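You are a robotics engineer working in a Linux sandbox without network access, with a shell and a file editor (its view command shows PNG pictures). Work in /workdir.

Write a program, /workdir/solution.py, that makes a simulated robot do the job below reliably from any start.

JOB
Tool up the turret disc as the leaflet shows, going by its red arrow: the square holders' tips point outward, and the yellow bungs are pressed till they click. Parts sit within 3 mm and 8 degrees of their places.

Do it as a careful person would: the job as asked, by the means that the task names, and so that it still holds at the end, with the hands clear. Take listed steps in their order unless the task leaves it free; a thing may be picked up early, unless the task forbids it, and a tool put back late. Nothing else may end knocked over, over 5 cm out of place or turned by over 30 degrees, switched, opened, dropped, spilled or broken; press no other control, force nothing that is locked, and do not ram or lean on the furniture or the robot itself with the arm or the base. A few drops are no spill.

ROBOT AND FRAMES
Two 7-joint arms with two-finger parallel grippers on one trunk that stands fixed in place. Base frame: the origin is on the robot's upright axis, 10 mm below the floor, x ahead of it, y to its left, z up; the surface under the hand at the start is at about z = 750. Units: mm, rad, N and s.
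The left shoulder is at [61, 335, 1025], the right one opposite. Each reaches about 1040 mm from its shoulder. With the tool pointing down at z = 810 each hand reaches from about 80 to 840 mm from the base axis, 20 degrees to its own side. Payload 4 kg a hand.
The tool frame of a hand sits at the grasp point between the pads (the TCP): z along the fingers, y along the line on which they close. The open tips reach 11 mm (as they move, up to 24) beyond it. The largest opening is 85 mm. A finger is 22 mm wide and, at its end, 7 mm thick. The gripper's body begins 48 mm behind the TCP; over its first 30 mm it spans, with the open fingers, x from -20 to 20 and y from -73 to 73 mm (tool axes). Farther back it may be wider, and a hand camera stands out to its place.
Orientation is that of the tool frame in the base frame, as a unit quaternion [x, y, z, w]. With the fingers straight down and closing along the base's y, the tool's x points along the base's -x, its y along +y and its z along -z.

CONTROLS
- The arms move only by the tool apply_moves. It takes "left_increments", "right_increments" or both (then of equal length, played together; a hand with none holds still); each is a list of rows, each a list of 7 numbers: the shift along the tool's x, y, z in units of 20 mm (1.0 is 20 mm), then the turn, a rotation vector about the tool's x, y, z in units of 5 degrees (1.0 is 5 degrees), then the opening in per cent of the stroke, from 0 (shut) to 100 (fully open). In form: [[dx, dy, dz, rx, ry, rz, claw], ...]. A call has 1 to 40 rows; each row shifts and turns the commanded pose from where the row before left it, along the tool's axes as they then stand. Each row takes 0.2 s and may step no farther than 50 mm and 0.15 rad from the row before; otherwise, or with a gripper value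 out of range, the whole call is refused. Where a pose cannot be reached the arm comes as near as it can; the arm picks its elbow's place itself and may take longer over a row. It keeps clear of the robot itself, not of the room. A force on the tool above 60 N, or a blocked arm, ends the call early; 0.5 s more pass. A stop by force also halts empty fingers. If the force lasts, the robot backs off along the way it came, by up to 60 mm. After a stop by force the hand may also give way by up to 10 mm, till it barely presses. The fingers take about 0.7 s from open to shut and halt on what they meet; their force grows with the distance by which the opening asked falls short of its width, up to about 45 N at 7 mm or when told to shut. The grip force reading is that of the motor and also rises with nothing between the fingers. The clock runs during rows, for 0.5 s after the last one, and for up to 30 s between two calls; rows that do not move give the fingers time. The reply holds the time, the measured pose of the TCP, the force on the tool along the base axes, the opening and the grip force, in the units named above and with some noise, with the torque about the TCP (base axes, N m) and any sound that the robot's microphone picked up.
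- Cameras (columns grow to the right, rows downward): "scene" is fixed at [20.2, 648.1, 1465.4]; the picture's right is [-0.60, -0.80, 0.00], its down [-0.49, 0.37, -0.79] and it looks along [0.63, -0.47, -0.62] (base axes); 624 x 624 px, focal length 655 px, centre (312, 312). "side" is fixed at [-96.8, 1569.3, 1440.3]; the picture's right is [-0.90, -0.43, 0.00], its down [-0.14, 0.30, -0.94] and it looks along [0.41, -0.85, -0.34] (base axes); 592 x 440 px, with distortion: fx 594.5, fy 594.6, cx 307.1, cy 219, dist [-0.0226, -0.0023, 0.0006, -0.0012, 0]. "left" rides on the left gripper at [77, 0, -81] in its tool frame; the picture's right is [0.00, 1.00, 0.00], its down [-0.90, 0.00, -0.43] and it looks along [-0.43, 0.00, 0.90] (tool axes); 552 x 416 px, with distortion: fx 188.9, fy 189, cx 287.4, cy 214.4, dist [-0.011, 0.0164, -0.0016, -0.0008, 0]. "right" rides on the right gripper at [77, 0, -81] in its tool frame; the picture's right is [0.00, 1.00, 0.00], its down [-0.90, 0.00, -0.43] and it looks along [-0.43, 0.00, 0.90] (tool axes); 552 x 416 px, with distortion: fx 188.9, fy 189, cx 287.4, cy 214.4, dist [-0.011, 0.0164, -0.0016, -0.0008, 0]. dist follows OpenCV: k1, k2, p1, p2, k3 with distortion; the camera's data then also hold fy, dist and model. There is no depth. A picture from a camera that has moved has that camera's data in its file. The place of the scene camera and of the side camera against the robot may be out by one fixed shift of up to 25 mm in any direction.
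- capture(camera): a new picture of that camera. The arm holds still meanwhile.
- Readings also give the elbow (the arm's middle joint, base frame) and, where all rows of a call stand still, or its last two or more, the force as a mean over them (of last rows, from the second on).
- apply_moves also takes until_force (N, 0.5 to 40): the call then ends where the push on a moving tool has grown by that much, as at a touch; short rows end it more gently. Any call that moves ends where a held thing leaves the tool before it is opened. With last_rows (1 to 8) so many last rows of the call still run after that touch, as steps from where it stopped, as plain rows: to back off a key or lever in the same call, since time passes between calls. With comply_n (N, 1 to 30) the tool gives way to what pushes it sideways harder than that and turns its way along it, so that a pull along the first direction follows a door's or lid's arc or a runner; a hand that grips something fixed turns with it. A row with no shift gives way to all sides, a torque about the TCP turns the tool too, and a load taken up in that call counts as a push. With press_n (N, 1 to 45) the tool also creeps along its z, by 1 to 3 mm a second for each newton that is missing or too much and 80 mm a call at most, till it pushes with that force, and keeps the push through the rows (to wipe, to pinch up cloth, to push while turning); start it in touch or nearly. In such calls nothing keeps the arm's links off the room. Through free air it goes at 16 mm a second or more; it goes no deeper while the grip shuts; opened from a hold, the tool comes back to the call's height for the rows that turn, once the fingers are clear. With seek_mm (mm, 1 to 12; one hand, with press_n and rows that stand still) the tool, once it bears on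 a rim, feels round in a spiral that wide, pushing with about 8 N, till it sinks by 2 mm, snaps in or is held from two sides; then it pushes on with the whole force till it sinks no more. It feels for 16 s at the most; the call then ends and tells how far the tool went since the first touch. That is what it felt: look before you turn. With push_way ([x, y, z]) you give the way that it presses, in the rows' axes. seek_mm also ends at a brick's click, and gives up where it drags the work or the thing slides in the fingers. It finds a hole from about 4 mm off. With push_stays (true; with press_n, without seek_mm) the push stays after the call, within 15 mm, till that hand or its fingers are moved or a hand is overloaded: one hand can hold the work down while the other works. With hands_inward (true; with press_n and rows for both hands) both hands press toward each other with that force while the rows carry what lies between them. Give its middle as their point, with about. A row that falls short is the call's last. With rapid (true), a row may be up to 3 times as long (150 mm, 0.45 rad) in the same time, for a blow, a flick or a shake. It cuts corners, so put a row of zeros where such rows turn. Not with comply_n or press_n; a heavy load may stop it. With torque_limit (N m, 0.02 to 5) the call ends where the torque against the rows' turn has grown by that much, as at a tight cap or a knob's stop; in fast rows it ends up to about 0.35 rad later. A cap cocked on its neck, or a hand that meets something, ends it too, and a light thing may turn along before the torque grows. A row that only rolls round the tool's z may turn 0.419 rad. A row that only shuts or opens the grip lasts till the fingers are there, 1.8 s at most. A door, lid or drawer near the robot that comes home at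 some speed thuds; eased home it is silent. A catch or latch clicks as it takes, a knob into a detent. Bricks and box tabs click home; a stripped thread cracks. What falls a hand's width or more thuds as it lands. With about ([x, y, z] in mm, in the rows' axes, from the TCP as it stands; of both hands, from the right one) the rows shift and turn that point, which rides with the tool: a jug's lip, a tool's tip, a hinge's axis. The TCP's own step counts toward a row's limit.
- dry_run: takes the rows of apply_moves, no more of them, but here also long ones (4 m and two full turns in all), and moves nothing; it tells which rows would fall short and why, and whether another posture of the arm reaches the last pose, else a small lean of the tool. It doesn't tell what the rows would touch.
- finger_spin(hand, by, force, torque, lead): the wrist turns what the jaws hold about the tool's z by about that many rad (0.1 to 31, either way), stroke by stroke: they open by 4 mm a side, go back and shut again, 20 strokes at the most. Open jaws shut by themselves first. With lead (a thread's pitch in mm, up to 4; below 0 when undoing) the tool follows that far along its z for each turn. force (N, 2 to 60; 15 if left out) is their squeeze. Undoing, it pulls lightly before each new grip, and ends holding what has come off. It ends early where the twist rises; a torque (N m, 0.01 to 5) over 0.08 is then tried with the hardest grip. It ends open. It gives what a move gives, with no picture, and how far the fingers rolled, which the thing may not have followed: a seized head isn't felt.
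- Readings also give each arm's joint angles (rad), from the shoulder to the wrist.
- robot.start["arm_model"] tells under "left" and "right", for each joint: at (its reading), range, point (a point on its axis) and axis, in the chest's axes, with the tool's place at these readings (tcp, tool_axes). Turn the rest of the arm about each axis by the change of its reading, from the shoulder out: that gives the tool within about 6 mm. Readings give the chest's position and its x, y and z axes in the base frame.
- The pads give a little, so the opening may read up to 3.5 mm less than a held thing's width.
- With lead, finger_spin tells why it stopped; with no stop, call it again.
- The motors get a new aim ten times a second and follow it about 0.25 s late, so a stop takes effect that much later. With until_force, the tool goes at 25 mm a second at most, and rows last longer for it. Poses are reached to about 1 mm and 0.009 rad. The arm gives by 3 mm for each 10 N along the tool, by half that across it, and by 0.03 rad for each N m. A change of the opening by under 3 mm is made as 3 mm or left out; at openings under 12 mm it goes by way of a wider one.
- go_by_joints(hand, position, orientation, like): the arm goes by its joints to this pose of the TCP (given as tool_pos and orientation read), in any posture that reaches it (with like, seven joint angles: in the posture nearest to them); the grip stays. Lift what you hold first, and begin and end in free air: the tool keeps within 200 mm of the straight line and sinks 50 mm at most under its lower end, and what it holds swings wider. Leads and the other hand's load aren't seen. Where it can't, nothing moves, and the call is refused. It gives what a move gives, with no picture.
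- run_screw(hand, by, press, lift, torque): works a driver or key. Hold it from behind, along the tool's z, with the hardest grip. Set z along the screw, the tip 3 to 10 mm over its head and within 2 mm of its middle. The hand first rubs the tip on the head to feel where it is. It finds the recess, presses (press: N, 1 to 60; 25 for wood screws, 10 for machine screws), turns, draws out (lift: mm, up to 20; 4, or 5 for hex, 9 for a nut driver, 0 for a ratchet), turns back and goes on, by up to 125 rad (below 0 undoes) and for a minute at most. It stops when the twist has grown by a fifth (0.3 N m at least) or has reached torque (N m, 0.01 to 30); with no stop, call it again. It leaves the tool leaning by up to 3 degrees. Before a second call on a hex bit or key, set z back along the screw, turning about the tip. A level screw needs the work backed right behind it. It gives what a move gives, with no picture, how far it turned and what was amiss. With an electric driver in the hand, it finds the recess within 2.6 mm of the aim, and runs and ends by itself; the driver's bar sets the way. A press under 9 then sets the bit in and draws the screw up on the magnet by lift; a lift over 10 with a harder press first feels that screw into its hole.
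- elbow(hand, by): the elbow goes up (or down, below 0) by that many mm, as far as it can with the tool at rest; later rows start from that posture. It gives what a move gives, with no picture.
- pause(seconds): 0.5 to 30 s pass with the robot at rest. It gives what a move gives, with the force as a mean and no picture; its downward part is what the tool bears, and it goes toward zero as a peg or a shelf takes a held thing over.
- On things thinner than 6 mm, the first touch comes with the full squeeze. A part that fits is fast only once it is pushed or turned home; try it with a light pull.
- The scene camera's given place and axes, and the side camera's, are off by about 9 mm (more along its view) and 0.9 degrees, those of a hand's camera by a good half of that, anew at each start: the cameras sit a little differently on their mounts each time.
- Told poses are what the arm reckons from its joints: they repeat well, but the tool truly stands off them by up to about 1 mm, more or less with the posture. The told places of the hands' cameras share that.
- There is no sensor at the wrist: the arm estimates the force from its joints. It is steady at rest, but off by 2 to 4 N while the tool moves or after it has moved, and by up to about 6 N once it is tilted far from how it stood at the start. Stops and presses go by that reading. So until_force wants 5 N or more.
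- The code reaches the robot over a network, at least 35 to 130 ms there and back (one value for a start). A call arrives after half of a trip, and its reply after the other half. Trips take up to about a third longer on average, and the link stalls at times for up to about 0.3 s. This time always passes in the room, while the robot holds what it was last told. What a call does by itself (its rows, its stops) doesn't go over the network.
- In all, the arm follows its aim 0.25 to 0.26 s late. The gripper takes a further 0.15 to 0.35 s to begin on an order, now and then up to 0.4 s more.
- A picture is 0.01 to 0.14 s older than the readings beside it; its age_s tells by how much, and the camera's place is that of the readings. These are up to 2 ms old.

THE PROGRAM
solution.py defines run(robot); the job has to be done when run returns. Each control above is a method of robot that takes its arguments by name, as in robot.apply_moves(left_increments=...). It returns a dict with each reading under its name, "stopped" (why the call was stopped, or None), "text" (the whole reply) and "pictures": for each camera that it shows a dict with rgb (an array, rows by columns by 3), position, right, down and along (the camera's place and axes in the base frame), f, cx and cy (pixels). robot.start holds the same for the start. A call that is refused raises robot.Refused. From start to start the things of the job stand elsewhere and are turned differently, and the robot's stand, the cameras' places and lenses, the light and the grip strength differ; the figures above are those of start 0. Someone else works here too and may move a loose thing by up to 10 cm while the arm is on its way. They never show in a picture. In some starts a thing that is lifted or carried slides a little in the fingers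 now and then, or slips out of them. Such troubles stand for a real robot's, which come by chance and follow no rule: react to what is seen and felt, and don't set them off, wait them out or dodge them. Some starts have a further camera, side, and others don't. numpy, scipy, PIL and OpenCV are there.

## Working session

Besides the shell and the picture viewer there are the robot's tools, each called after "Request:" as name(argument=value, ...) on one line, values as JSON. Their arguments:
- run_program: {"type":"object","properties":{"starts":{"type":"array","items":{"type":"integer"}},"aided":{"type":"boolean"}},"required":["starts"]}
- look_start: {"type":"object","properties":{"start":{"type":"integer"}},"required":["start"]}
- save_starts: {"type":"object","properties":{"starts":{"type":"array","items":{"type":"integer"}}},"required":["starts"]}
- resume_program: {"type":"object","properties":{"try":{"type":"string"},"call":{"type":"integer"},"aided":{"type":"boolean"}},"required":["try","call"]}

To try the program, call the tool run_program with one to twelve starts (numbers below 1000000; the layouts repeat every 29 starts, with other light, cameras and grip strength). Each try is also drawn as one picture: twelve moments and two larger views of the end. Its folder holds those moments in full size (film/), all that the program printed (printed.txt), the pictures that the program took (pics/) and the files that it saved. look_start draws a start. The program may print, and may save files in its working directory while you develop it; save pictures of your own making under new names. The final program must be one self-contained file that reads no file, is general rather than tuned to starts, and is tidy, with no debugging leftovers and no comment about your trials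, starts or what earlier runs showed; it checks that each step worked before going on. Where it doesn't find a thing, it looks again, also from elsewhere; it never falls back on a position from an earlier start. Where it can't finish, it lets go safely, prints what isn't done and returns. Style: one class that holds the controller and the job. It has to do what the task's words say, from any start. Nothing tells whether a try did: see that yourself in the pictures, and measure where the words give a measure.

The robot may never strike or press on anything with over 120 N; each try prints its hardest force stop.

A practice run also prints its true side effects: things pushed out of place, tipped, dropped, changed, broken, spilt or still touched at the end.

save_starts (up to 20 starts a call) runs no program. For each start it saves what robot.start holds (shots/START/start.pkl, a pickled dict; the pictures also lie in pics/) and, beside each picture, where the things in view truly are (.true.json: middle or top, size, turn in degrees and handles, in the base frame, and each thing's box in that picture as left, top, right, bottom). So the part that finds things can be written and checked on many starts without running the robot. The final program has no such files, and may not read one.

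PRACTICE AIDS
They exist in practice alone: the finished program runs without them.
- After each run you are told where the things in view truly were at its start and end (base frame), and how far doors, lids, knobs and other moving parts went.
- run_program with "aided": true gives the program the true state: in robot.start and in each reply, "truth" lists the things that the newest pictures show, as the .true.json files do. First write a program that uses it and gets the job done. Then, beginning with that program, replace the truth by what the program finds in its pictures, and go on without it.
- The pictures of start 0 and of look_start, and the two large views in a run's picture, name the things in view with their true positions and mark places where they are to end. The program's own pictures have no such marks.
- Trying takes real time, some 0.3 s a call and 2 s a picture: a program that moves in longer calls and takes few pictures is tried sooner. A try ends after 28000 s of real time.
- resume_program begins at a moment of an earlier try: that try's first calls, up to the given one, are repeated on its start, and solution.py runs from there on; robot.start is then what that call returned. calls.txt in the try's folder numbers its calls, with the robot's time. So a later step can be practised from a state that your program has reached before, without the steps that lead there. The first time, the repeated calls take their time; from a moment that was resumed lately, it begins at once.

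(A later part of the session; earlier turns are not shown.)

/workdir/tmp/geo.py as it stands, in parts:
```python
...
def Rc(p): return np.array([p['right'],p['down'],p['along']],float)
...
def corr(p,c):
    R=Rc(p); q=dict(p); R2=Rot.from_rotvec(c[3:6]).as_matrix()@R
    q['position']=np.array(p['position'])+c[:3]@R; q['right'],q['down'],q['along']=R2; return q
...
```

Request:
run_program(starts=[0])

```text
start 0: the program ran to its end; ended at 297 s after 155 calls; force stops 0; side effects: none; picture: runs/006_start0/film.png
truly, at the start (base frame, mm): roughing holder middle [499.0, 425.0, 787.0], turned -164.0 degrees; finishing holder middle [416.0, 370.0, 779.0], turned 176.0 degrees; round holder middle [671.0, 566.0, 780.0], turned 60.0 degrees; reducing sleeve middle [477.0, 284.0, 767.0], turned 85.0 degrees; coated drill middle [619.0, -25.0, 805.0], turned -68.0 degrees; round holder middle [747.0, 349.0, 788.0], turned -91.0 degrees; reducing sleeve middle [643.0, -275.0, 767.0], turned -24.0 degrees; countersink middle [556.0, -126.0, 787.0], turned -69.0 degrees; round holder middle [649.0, 316.0, 780.0], turned 20.0 degrees; reducing sleeve middle [849.0, -109.0, 767.0], turned -147.0 degrees; reamer middle [659.0, -127.0, 810.0], turned -68.0 degrees; station bung middle [515.0, -14.0, 763.0], turned -77.0 degrees; station bung middle [512.0, -71.0, 763.0], turned -71.0 degrees; station bung middle [540.0, -241.0, 763.0], turned -155.0 degrees; drill block middle [639.0, -76.0, 765.0], turned -68.0 degrees; short nylon block middle [520.0, 395.0, 769.0], turned -74.0 degrees
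truly, at the end (base frame, mm): roughing holder middle [499.0, 425.0, 787.0], turned -164.0 degrees; finishing holder middle [416.0, 370.0, 779.0], turned 176.0 degrees; round holder middle [911.0, 604.0, 768.0], turned -64.0 degrees; reducing sleeve middle [609.0, 250.0, 809.0], turned 89.0 degrees; coated drill middle [609.0, 250.0, 833.0], turned -70.0 degrees; round holder middle [747.0, 349.0, 788.0], turned -91.0 degrees; reducing sleeve middle [643.0, -275.0, 767.0], turned -24.0 degrees; countersink middle [556.0, -126.0, 787.0], turned -69.0 degrees; round holder middle [649.0, 316.0, 780.0], turned 20.0 degrees; reducing sleeve middle [849.0, -109.0, 767.0], turned -147.0 degrees; reamer middle [659.0, -127.0, 810.0], turned -68.0 degrees; station bung middle [630.0, 92.0, 820.0], turned -77.0 degrees; station bung middle [512.0, -71.0, 763.0], turned -71.0 degrees; station bung middle [540.0, -241.0, 763.0], turned -155.0 degrees; short nylon block middle [520.0, 395.0, 769.0], turned -74.0 degrees; long nylon block middle [747.0, 349.0, 769.0], turned -91.0 degrees
2.] F [-1.0, -0.4, -1.5] w 26.5  
   down, want 869.4 t 196.6 z 861.7 err [-3.6 -1.6 -5.7] [ 0. 10. -2.] F [-1.6, -0.7, -3.1] w 26.5  
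sleeve hover (0, 2) t 199.4 z 891.0 err [-3.3 -1.  -5.4] [ 2. 10. -2.] F [-1.7, -1.0, -1.4] w 26.5  
   down, want 869.4 t 202.4 z 862.1 err [-3.4 -1.2 -5.3] [ 2. 10. -2.] F [-0.8, -1.0, -2.8] w 26.5  
sleeve hover (0, 0) t 205.1 z 888.7 err [-3.  -1.  -4.7] [ 0. 10. -2.] F [-0.2, -0.4, -1.8] w 26.5  
   seek, want 869.4 t 225.1 z 844.6 err [ -5.8  -0.1 -48.8] [-6. -2. 70.] F [-3.6, 1.7, 10.7] w 26.5  {'the left tool went since the first touch': [-2.0, 0.2, -1.4]}

open t 227.3 z 839.9 err [ 0.7 -1.1 -4.7] [2. 6. 4.] F [1.8, -0.1, 0.6] w 43.7  
up t 229.1 z 877.7 err [-1.2 -1.3 -6.9] [ 6. 14.  2.] F [-1.6, -0.1, -2.8] w 42.3  
pre t 234.7 z 876.6 err [-1.6 -0.9 -8.4] [ 4. 14.  2.] F [-2.6, 0.0, -1.3] w 34.5  
at t 236.4 z 836.6 err [-1.6 -0.6 -8.4] [ 4. 14.  2.] F [-0.6, -0.5, -1.0] w 34.5  
drill grip t 238.6 z 836.7 err [-1.6 -0.6 -8.3] [ 4. 12.  2.] F [-0.6, -0.6, -0.8] w 12.0  
lift t 240.4 z 942.1 err [-1.3 -1.1 -7.9] [ 4. 12.  2.] F [-1.0, -0.2, -2.6] w 12.0  
drill hover (0, 0) t 244.1 z 950.4 err [-0.5 -1.9 -6.5] [ 6.  8. -2.] F [-1.4, 0.9, -2.5] w 12.0  
   down, want 921.9 t 247.7 z 912.7 err [-0.7 -1.7 -7.2] [ 6.  8. -2.] F [-1.2, -1.1, -1.9] w 12.0  
drill hover (1, 0) t 250.7 z 949.9 err [-0.9 -2.1 -7. ] [ 6.  8. -2.] F [0.4, -0.1, -0.8] w 12.0  
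   down, want 921.9 t 254.3 z 911.9 err [-1.3 -1.7 -8. ] [ 6. 10. -2.] F [-0.5, -0.4, -1.1] w 12.0  
drill hover (0, -1) t 257.2 z 948.5 err [-0.7 -1.7 -8.4] [ 6.  8. -2.] F [-1.0, -0.5, -3.2] w 12.0  
   down, want 921.9 t 260.8 z 911.4 err [-0.5 -1.3 -8.5] [ 6. 10. -2.] F [-1.1, -1.3, -2.0] w 12.0  
drill hover (-2, 0) t 263.8 z 949.0 err [-0.4 -1.7 -7.9] [ 6.  8. -2.] F [0.2, -1.7, -3.0] w 12.0  
   down, want 921.9 t 267.3 z 910.4 err [-0.6 -1.3 -9.5] [ 6. 10. -2.] F [-0.8, -1.3, -2.2] w 11.5  
drill hover (0, 2) t 270.3 z 947.3 err [-0.5 -1.4 -9.6] [ 6. 10. -2.] F [-1.2, -0.5, -3.6] w 11.5  
   down, want 921.9 t 273.9 z 909.6 err [ -0.8  -1.2 -10.3] [ 6. 10. -2.] F [-0.1, -1.9, -3.3] w 11.5  
drill hover (0, 0) t 276.8 z 943.5 err [ -0.6  -1.1 -10.4] [ 6. 10. -2.] F [-1.7, -1.6, -2.2] w 11.5  
   seek, want 921.9 t 289.4 z 864.7 err [ -0.8  -0.8 -89.2] [ 6.  8. -2.] F [-0.7, -2.1, 2.6] w 11.5  

open t 291.1 z 863.8 err [-0.5 -0.1 -0.9] [ 0.  2. -2.] F [-1.1, -0.6, -2.2] w 34.5  
up t 292.9 z 904.0 err [-0.4 -0.2 -0.7] [ 0.  2. -2.] F [-0.6, -0.3, -1.9] w 34.5
```

```bash
cd /workdir; head -72 runs/006_start0/printed.txt | cut -c1-200
```

```text
pre t 14.5 z 825.9 err [-0.2  0.6 -0.6] [0. 2. 0.] F [-0.3, 0.2, -0.8] w 34.0  
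at t 16.2 z 785.9 err [ 0.   0.1 -0.6] [0. 2. 0.] F [0.3, -0.7, -2.1] w 34.0  
bung grip t 18.4 z 787.2 err [ 0.6 -0.2  0.7] [0. 0. 0.] F [-0.3, -0.5, 1.6] w 15.6  
lift t 20.5 z 949.3 err [-0.1  0.1 -0.7] [0. 2. 0.] F [0.6, -0.6, -0.9] w 15.6  
bung hover (0, 0) t 24.4 z 857.1 err [-0.4  0.   0.2] [0. 2. 0.] F [0.2, -1.2, -1.3] w 15.6  
   down, want 841.9 t 26.3 z 849.4 err [ 0.3 -0.2  9.5] [0. 2. 0.] F [-0.2, -2.2, 0.6] w 15.6 stopped in row 6 (left hand): the force on the tool changed  {'stopped in row 6 (left hand)': "the force o
bung hover (1, 0) t 28.6 z 857.2 err [0.1 0.2 0.3] [-2. -2.  0.] F [-2.0, -0.5, -0.9] w 15.6  
   down, want 841.9 t 30.7 z 849.0 err [-0.9 -0.2  9.1] [-2. -2.  0.] F [-1.6, -1.8, -0.9] w 15.6 stopped in row 7 (left hand): the force on the tool changed  {'stopped in row 7 (left hand)': "the for
bung hover (0, -1) t 33.0 z 857.3 err [1.2 0.8 0.4] [ 4. -0.  2.] F [-1.9, -0.4, -1.8] w 15.6  
   down, want 841.9 t 35.1 z 848.8 err [0.3 0.5 8.9] [ 4. -0.  2.] F [0.1, -0.1, -1.0] w 15.6 stopped in row 7 (left hand): the force on the tool changed  {'stopped in row 7 (left hand)': "the force o
bung hover (-2, 0) t 37.5 z 857.3 err [-0.  -0.2  0.4] [ 4. -0.  0.] F [0.6, 1.3, -0.5] w 15.6  
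   down, want 841.9 t 39.7 z 848.8 err [ 0.7 -0.4  8.9] [-0. -4.  0.] F [0.0, -0.2, -1.0] w 15.6 stopped in row 7 (left hand): the force on the tool changed  {'stopped in row 7 (left hand)': "the forc
bung hover (0, 2) t 42.1 z 857.1 err [-0.2  0.2  0.2] [-2.  6.  0.] F [-1.2, -0.2, -2.1] w 15.6  
   down, want 841.9 t 43.9 z 849.5 err [-0.9 -2.   9.6] [-6.  6. -2.] F [1.5, -3.2, -3.9] w 15.6 stopped in row 6 (left hand): the force on the tool changed  {'stopped in row 6 (left hand)': "the forc
bung hover (0, 0) t 46.2 z 856.4 err [0.5 2.2 2.5] [ 6. -6. -2.] F [-0.3, -1.1, -0.5] w 15.6  
   seek, want 841.9 t 53.3 z 843.9 err [ -0.8  -0.6 -10. ] [  2. -10.   0.] F [-0.4, 0.6, -0.5] w 15.6 stopped in row 3 (left hand): it sank and bears again, or is {'the left tool went since the first

heard: snap
stopped in row 3 (left hand): it sank and bears again, or is held from two sides; the commanded pose is now the measured one
open t 55.0 z 844.0 err [ 0.3 -0.4  0.1] [ 4. -2.  2.] F [-1.0, -1.7, 1.8] w 25.5  
up t 56.8 z 883.4 err [ 0.5  0.  -0.5] [ 4. -4.  0.] F [-1.6, -1.7, -1.1] w 25.5  
pre t 63.4 z 845.9 err [0.  0.8 0.9] [ 4. -4.  0.] F [-0.9, -0.1, -0.9] w 55.7  
at t 65.1 z 806.1 err [-0.1  0.6  1.1] [ 4. -2.  0.] F [-0.3, -1.6, -2.2] w 55.7  
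round grip t 67.7 z 806.4 err [0.1 0.4 1.4] [ 4. -4.  0.] F [0.2, -0.6, -2.0] w 19.6  
lift t 69.6 z 950.5 err [-0.2 -0.2  0.5] [ 6. -2.  0.] F [-0.4, -1.9, -3.7] w 19.6  
round hover (0, 0) t 74.4 z 875.2 err [-0.2 -0.5 -0.2] [ 6. -4.  0.] F [0.2, -1.5, -1.9] w 0.0  
   down, want 844.4 t 77.9 z 841.8 err [-0.4 -0.1 -0.6] [ 4. -4.  0.] F [0.3, -0.8, -2.2] w 0.0  
round hover (1, 0) t 80.8 z 874.6 err [-0.1 -0.4 -0.8] [ 6. -4.  0.] F [-2.2, 0.0, -2.5] w 0.0  
   down, want 844.4 t 84.2 z 840.7 err [ 0.3  0.1 -1.7] [ 4. -4.  0.] F [-1.8, -0.7, -1.5] w 0.0  
round hover (-1, 0) t 87.2 z 873.8 err [ 0.3 -0.7 -1.6] [ 4. -4.  0.] F [0.1, -1.0, -2.0] w 0.0  
   down, want 844.4 t 90.6 z 840.3 err [-0.2 -0.6 -2.1] [ 4. -4.  0.] F [-0.6, -0.7, -0.3] w 0.0  
round hover (0, 1) t 93.6 z 872.9 err [ 0.1 -0.4 -2.5] [ 4. -4.  0.] F [-1.5, 0.2, -2.0] w 0.0  
   down, want 844.4 t 97.0 z 839.6 err [ 0.4  0.  -2.8] [ 4. -4.  0.] F [-0.8, -0.9, -0.4] w 0.0  
round hover (0, -1) t 99.9 z 872.1 err [ 0.2 -0.2 -3.3] [ 4. -4.  0.] F [-2.1, -1.1, -0.8] w 0.0  
   down, want 844.4 t 103.3 z 839.6 err [ 0.3 -0.4 -2.8] [ 4. -4.  0.] F [-1.2, -2.0, 0.6] w 0.0  
round hover (2, 0) t 106.2 z 871.1 err [ 0.2 -0.3 -4.3] [ 4. -4.  0.] F [-3.0, -1.8, -1.1] w 0.0  
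   down, want 844.4 t 109.6 z 839.5 err [ 1.  -0.1 -2.9] [ 4. -6.  0.] F [-2.9, -1.0, 2.5] w 0.0  
round hover (-2, 0) t 112.6 z 870.8 err [ 0.6 -0.3 -4.6] [ 4. -4.  0.] F [-0.6, 0.2, -2.5] w 0.0  
   down, want 844.4 t 116.0 z 839.6 err [ 0.4 -0.8 -2.8] [ 4. -2. -2.] F [-3.6, -1.2, 1.7] w 0.0  
round hover (0, 2) t 118.9 z 869.8 err [ 0.7 -0.2 -5.6] [ 4. -4.  0.] F [-1.1, -1.9, -0.8] w 0.0  
   down, want 844.4 t 122.3 z 839.8 err [ 1.3  0.3 -2.6] [ 4. -6.  0.] F [-1.0, -0.4, 4.7] w 0.0  
round hover (0, -2) t 125.3 z 868.9 err [ 0.4  0.  -6.5] [ 4. -4.  0.] F [-1.2, -0.1, -2.2] w 0.0  
   down, want 844.4 t 129.0 z 839.6 err [ 0.7  0.1 -2.8] [ 4. -2.  0.] F [-2.2, -0.6, 1.4] w 0.0 stopped in row 14 (left hand): the force on the tool changed {'stopped in row 14 (left hand)': "the for
round hover (3, 0) t 131.9 z 875.0 err [-0.2 -0.1 -0.4] [-2.  4.  0.] F [-1.3, 0.2, -0.5] w 0.0  
   down, want 844.4 t 135.3 z 841.5 err [-0.3 -0.1 -0.9] [-2.  4.  0.] F [-1.2, -1.8, -1.6] w 0.0  
round hover (2.5, 1) t 138.3 z 870.9 err [-0.2 -0.1 -1.5] [-2.  4.  0.] F [-0.8, 0.0, -0.3] w 0.0  
   seek, want 844.4 t 157.3 z 839.6 err [ -2.6  -2.4 -32.8] [-4. -8.  2.] F [2.3, 1.8, 6.8] w 0.0  {'the left tool went since the first touch': [-2.3, -2.8, 0.1]}

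open t 159.9 z 837.0 err [-1.9  3.1 -2.6] [8. 4. 4.] F [0.3, 4.0, 4.3] w 49.9  
up t 161.8 z 873.1 err [-3.6 -0.8 -6.5] [ 2. 10. -2.] F [-0.4, -0.1, -1.5] w 52.4  
pre t 166.9 z 827.1 err [-3.7 -0.9 -4.9] [ 0. 10. -2.] F [-0.6, -0.8, -0.9] w 42.3  
at t 168.5 z 786.9 err [-4.3 -0.6 -5.1] [ 2. 10. -2.] F [0.3, -1.5, -0.6] w 42.3  
sleeve grip t 171.0 z 787.2 err [-4.2 -0.7 -4.8] [ 0. 10. -2.] F [0.5, -1.2, -0.5] w 26.5  
lift t 172.8 z 945.3 err [-2.8 -1.  -4.7] [ 0. 10. -2.] F [-1.1, -1.7, -2.7] w 26.5  
sleeve hover (0, 0) t 176.3 z 890.0 err [-3.2 -0.5 -6.4] [ 2. 10.  0.] F [-1.3, -0.6, -1.7] w 26.5  
   down, want 869.4 t 179.4 z 861.2 err [-3.2 -0.8 -6.2] [ 2. 10. -2.] F [-1.2, -1.1, -3.7] w 26.5  
sleeve hover (1, 0) t 182.2 z 890.3 err [-3.1 -1.5 -6.1] [ 2. 10. -2.] F [-1.0, 0.5, -4.4] w 26.5  
   down, want 869.4 t 185.2 z 861.2 err [-4.1 -1.4 -6.2] [ 2. 10. -2.] F [-0.5, -1.3, -1.0] w 26.5  
sleeve hover (0, -1) t 187.9 z 890.3 err [-3.6 -1.2 -6.1] [ 2. 10. -2.] F [-2.0, -0.1, -3.5] w 26.5  
   down, want 869.4 t 190.9 z 861.5 err [-3.7 -1.3 -5.9] [ 2. 10. -2.] F [-2.3, -0.9, -2.5] w 26.5  
sleeve hover (-2, 0) t 193.7 z 890.7 err [-3.2 -1.3 -5.7] [ 2. 10. -2.] F [-1.0, -0.4, -1.5] w 26.5  
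   down, want 869.4 t 196.6 z 861.7 err [-3.6 -1.6 -5.7] [ 0. 10. -2.] F [-1.6, -0.7, -3.1] w 26.5  
sleeve hover (0, 2) t 199.4 z 891.0 err [-3.3 -1.  -5.4] [ 2. 10. -2.] F [-1.7, -1.0, -1.4] w 26.5  
   down, want 869.4 t 202.4 z 862.1 err [-3.4 -1.2 -5.3] [ 2. 10. -2.] F [-0.8, -1.0, -2.8] w 26.5  
sleeve hover (0, 0) t 205.1 z 888.7 err [-3.  -1.  -4.7] [ 0. 10. -2.] F [-0.2, -0.4, -1.8] w 26.5  
   seek, want 869.4 t 225.1 z 844.6 err [ -5.8  -0.1 -48.8] [-6. -2. 70.] F [-3.6, 1.7, 10.7] w 26.5  {'the left tool went since the first touch': [-2.0, 0.2, -1.4]}

open t 227.3 z 839.9 err [ 0.7 -1.1 -4.7] [2. 6. 4.] F [1.8, -0.1, 0.6] w 43.7  
up t 229.1 z 877.7 err [-1.2 -1.3 -6.9] [ 6. 14.  2.] F [-1.6, -0.1, -2.8] w 42.3  
pre t 234.7 z 876.6 err [-1.6 -0.9 -8.4] [ 4. 14.  2.] F [-2.6, 0.0, -1.3] w 34.5  
at t 236.4 z 836.6 err [-1.6 -0.6 -8.4] [ 4. 14.  2.] F [-0.6, -0.5, -1.0] w 34.5  
drill grip t 238.6 z 836.7 err [-1.6 -0.6 -8.3] [ 4. 12.  2.] F [-0.6, -0.6, -0.8] w 12.0  
```

```bash
cd /workdir; python3 -c "
import pickle,cv2,numpy as np
S=pickle.load(open('runs/006_start0/shots.pkl','rb'))
print([(i,s['tag']) for i,s in enumerate(S)])
ids=[4,5,6,7,8,9,10,11]
ims=[S[i]['rgb'][30:380,90:490,::-1] for i in ids]
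cv2.imwrite('tmp/a.png',np.vstack([np.hstack(ims[:4]),np.hstack(ims[4:])]))
"; grep -n "heard" runs/006_start0/printed.txt | cut -c1-300
```

```text
[(0, 'bung pre'), (1, 'bung open'), (2, 'bung shut'), (3, 'bung lift'), (4, 'bung hover'), (5, 'bung in'), (6, 'bung after'), (7, 'round pre'), (8, 'round open'), (9, 'round shut'), (10, 'round lift'), (11, 'round hover'), (12, 'round in'), (13, 'round after'), (14, 'sleeve pre'), (15, 'sleeve open'), (16, 'sleeve shut'), (17, 'sleeve lift'), (18, 'sleeve hover'), (19, 'sleeve in'), (20, 'sleeve after'), (21, 'drill pre'), (22, 'drill open'), (23, 'drill shut'), (24, 'drill lift'), (25, 'drill hover'), (26, 'drill in'), (27, 'drill after'), (28, ''), (29, ''), (30, '')]
16:   seek, want 841.9 t 53.3 z 843.9 err [ -0.8  -0.6 -10. ] [  2. -10.   0.] F [-0.4, 0.6, -0.5] w 15.6 stopped in row 3 (left hand): it sank and bears again, or is {'the left tool went since the first touch': [-1.7, -2.5, -9.2], 'heard': 'snap', 'stopped in row 3 (left hand)': 'it sank and bears 
18:heard: snap
```

View /workdir/tmp/a.png

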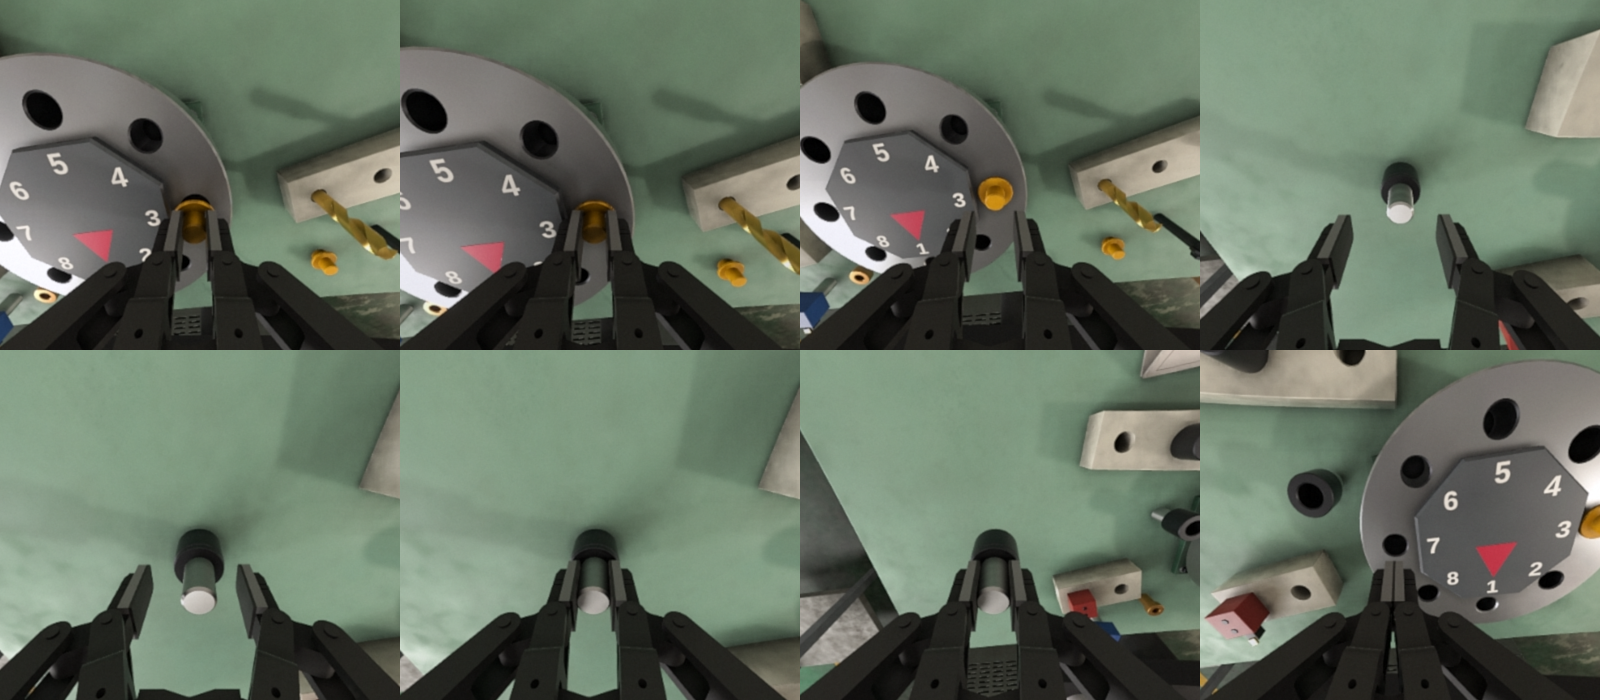

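```bash
cd /workdir; ls runs/006_start0/film; python3 -c "
import cv2,glob,numpy as np
f=sorted(glob.glob('runs/006_start0/film/*'))
ims=[cv2.imread(x) for x in f[:6]]; print([i.shape for i in ims])
ims=[cv2.resize(i,None,fx=600/i.shape[1],fy=600/i.shape[1]) for i in ims]
cv2.imwrite('tmp/a.png',np.vstack([np.hstack(ims[:3]),np.hstack(ims[3:])]))
"; head -45 runs/006_start0/calls.txt | tr '\n' ';'
```

```text
00_0s.png
01_16s.png
02_33s.png
03_53s.png
04_70s.png
05_91s.png
06_116s.png
07_137s.png
08_176s.png
09_225s.png
10_269s.png
11_297s.png
[(400, 640, 3), (400, 640, 3), (400, 640, 3), (400, 640, 3), (400, 640, 3), (400, 640, 3)]
1 3.0 s apply_moves;2 5.6 s apply_moves;3 8.2 s apply_moves;4 10.8 s apply_moves;5 12.9 s apply_moves;6 14.5 s apply_moves;7 14.6 s capture;8 16.2 s apply_moves;9 16.2 s capture;10 18.4 s apply_moves;11 18.5 s capture;12 20.5 s apply_moves;13 20.6 s capture;14 22.4 s apply_moves;15 24.4 s apply_moves;16 24.4 s capture;17 26.3 s apply_moves;18 27.5 s apply_moves;19 28.6 s apply_moves;20 30.7 s apply_moves;21 31.9 s apply_moves;22 33.0 s apply_moves;23 35.1 s apply_moves;24 36.3 s apply_moves;25 37.5 s apply_moves;26 39.7 s apply_moves;27 40.9 s apply_moves;28 42.1 s apply_moves;29 43.9 s apply_moves;30 45.1 s apply_moves;31 46.2 s apply_moves;32 53.3 s apply_moves;33 53.4 s capture;34 55.0 s apply_moves;35 56.8 s apply_moves;36 56.8 s capture;37 58.4 s apply_moves;38 61.8 s apply_moves;39 63.4 s apply_moves;40 63.5 s capture;41 65.1 s apply_moves;42 65.1 s capture;43 67.7 s apply_moves;44 67.8 s capture;45 69.6 s apply_moves;
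```

View /workdir/tmp/a.png

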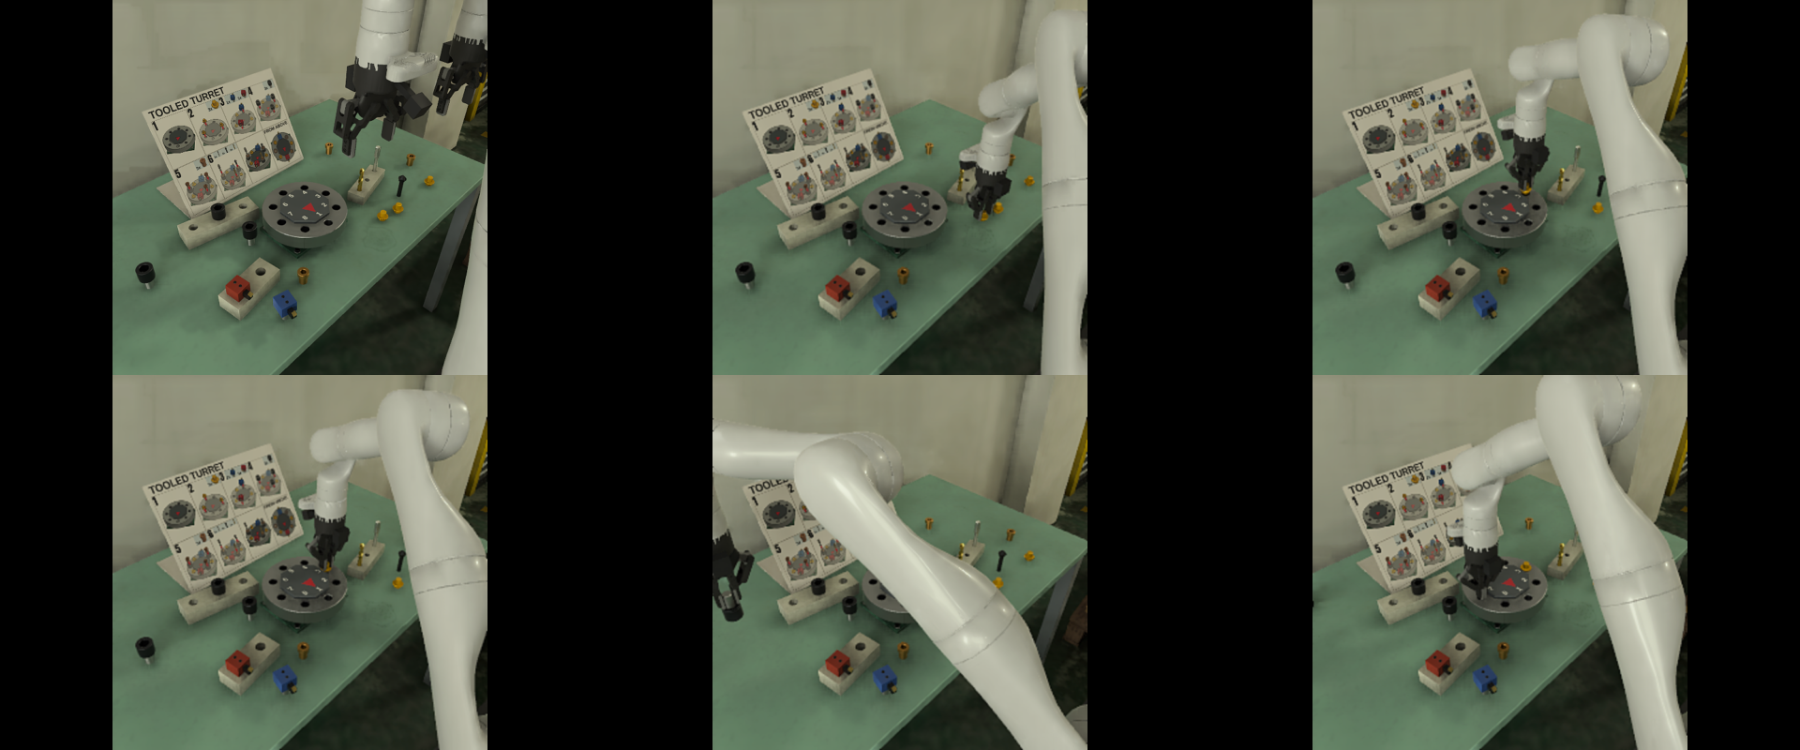

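```bash
cd /workdir; cat > tmp/hand.py <<'E'
import sys; sys.path.insert(0,'tmp')
from geo import *
cl=pickle.load(open('tmp/x.pkl','rb'))[7:]
S4=pickle.load(open('runs/004_start0/shots.pkl','rb')); S6=pickle.load(open('runs/006_start0/shots.pkl','rb'))
def tip(w): return np.sqrt(57.15**2-(w/2-5.4)**2)-32.5
def secs(w):
    h=w/2;t=tip(w)
    return [[(t,h,h+7,11),(t-6,h,h+13,11),(t-38,h,h+16,11)],[(t-36,h+1,h+20,13),(t-45,h+1,h+31,19),(-78,5,60+w*.15,19)]]
out=[]
for p,w in [(S4[15],85),(S4[19],42.5),(S6[11],0)]:
    q=dict(p); q.update(position=np.array([77,0,-81.]),right=[0,1,0],down=[-.9026,0,-.4304],along=[-.4304,0,.9026]); q=corr(q,cl)
    im=cv2.resize((255*(p['rgb'][:,:,::-1]/255.)**.5).astype(np.uint8),None,fx=2,fy=2,interpolation=cv2.INTER_CUBIC)
    for sg in(1,-1):
        for link in secs(w):
            for a,b in zip(link,link[1:]):
                P=[(sx*s[3],sg*y,s[0]) for s in(a,b) for y in s[1:3] for sx in(1,-1)]
                c=(np.array(P)-q['position'])@Rc(q).T; u=c[:,:2]/c[:,2:]*q['f']+[q['cx'],q['cy']]
                cv2.polylines(im,[cv2.convexHull((u*2+.5).astype(np.int32))],True,(0,0,255))
    out.append(im[440:])
cv2.imwrite('tmp/a.png',np.vstack(out))
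E
python3 tmp/hand.py
```

```text
(no output)
```

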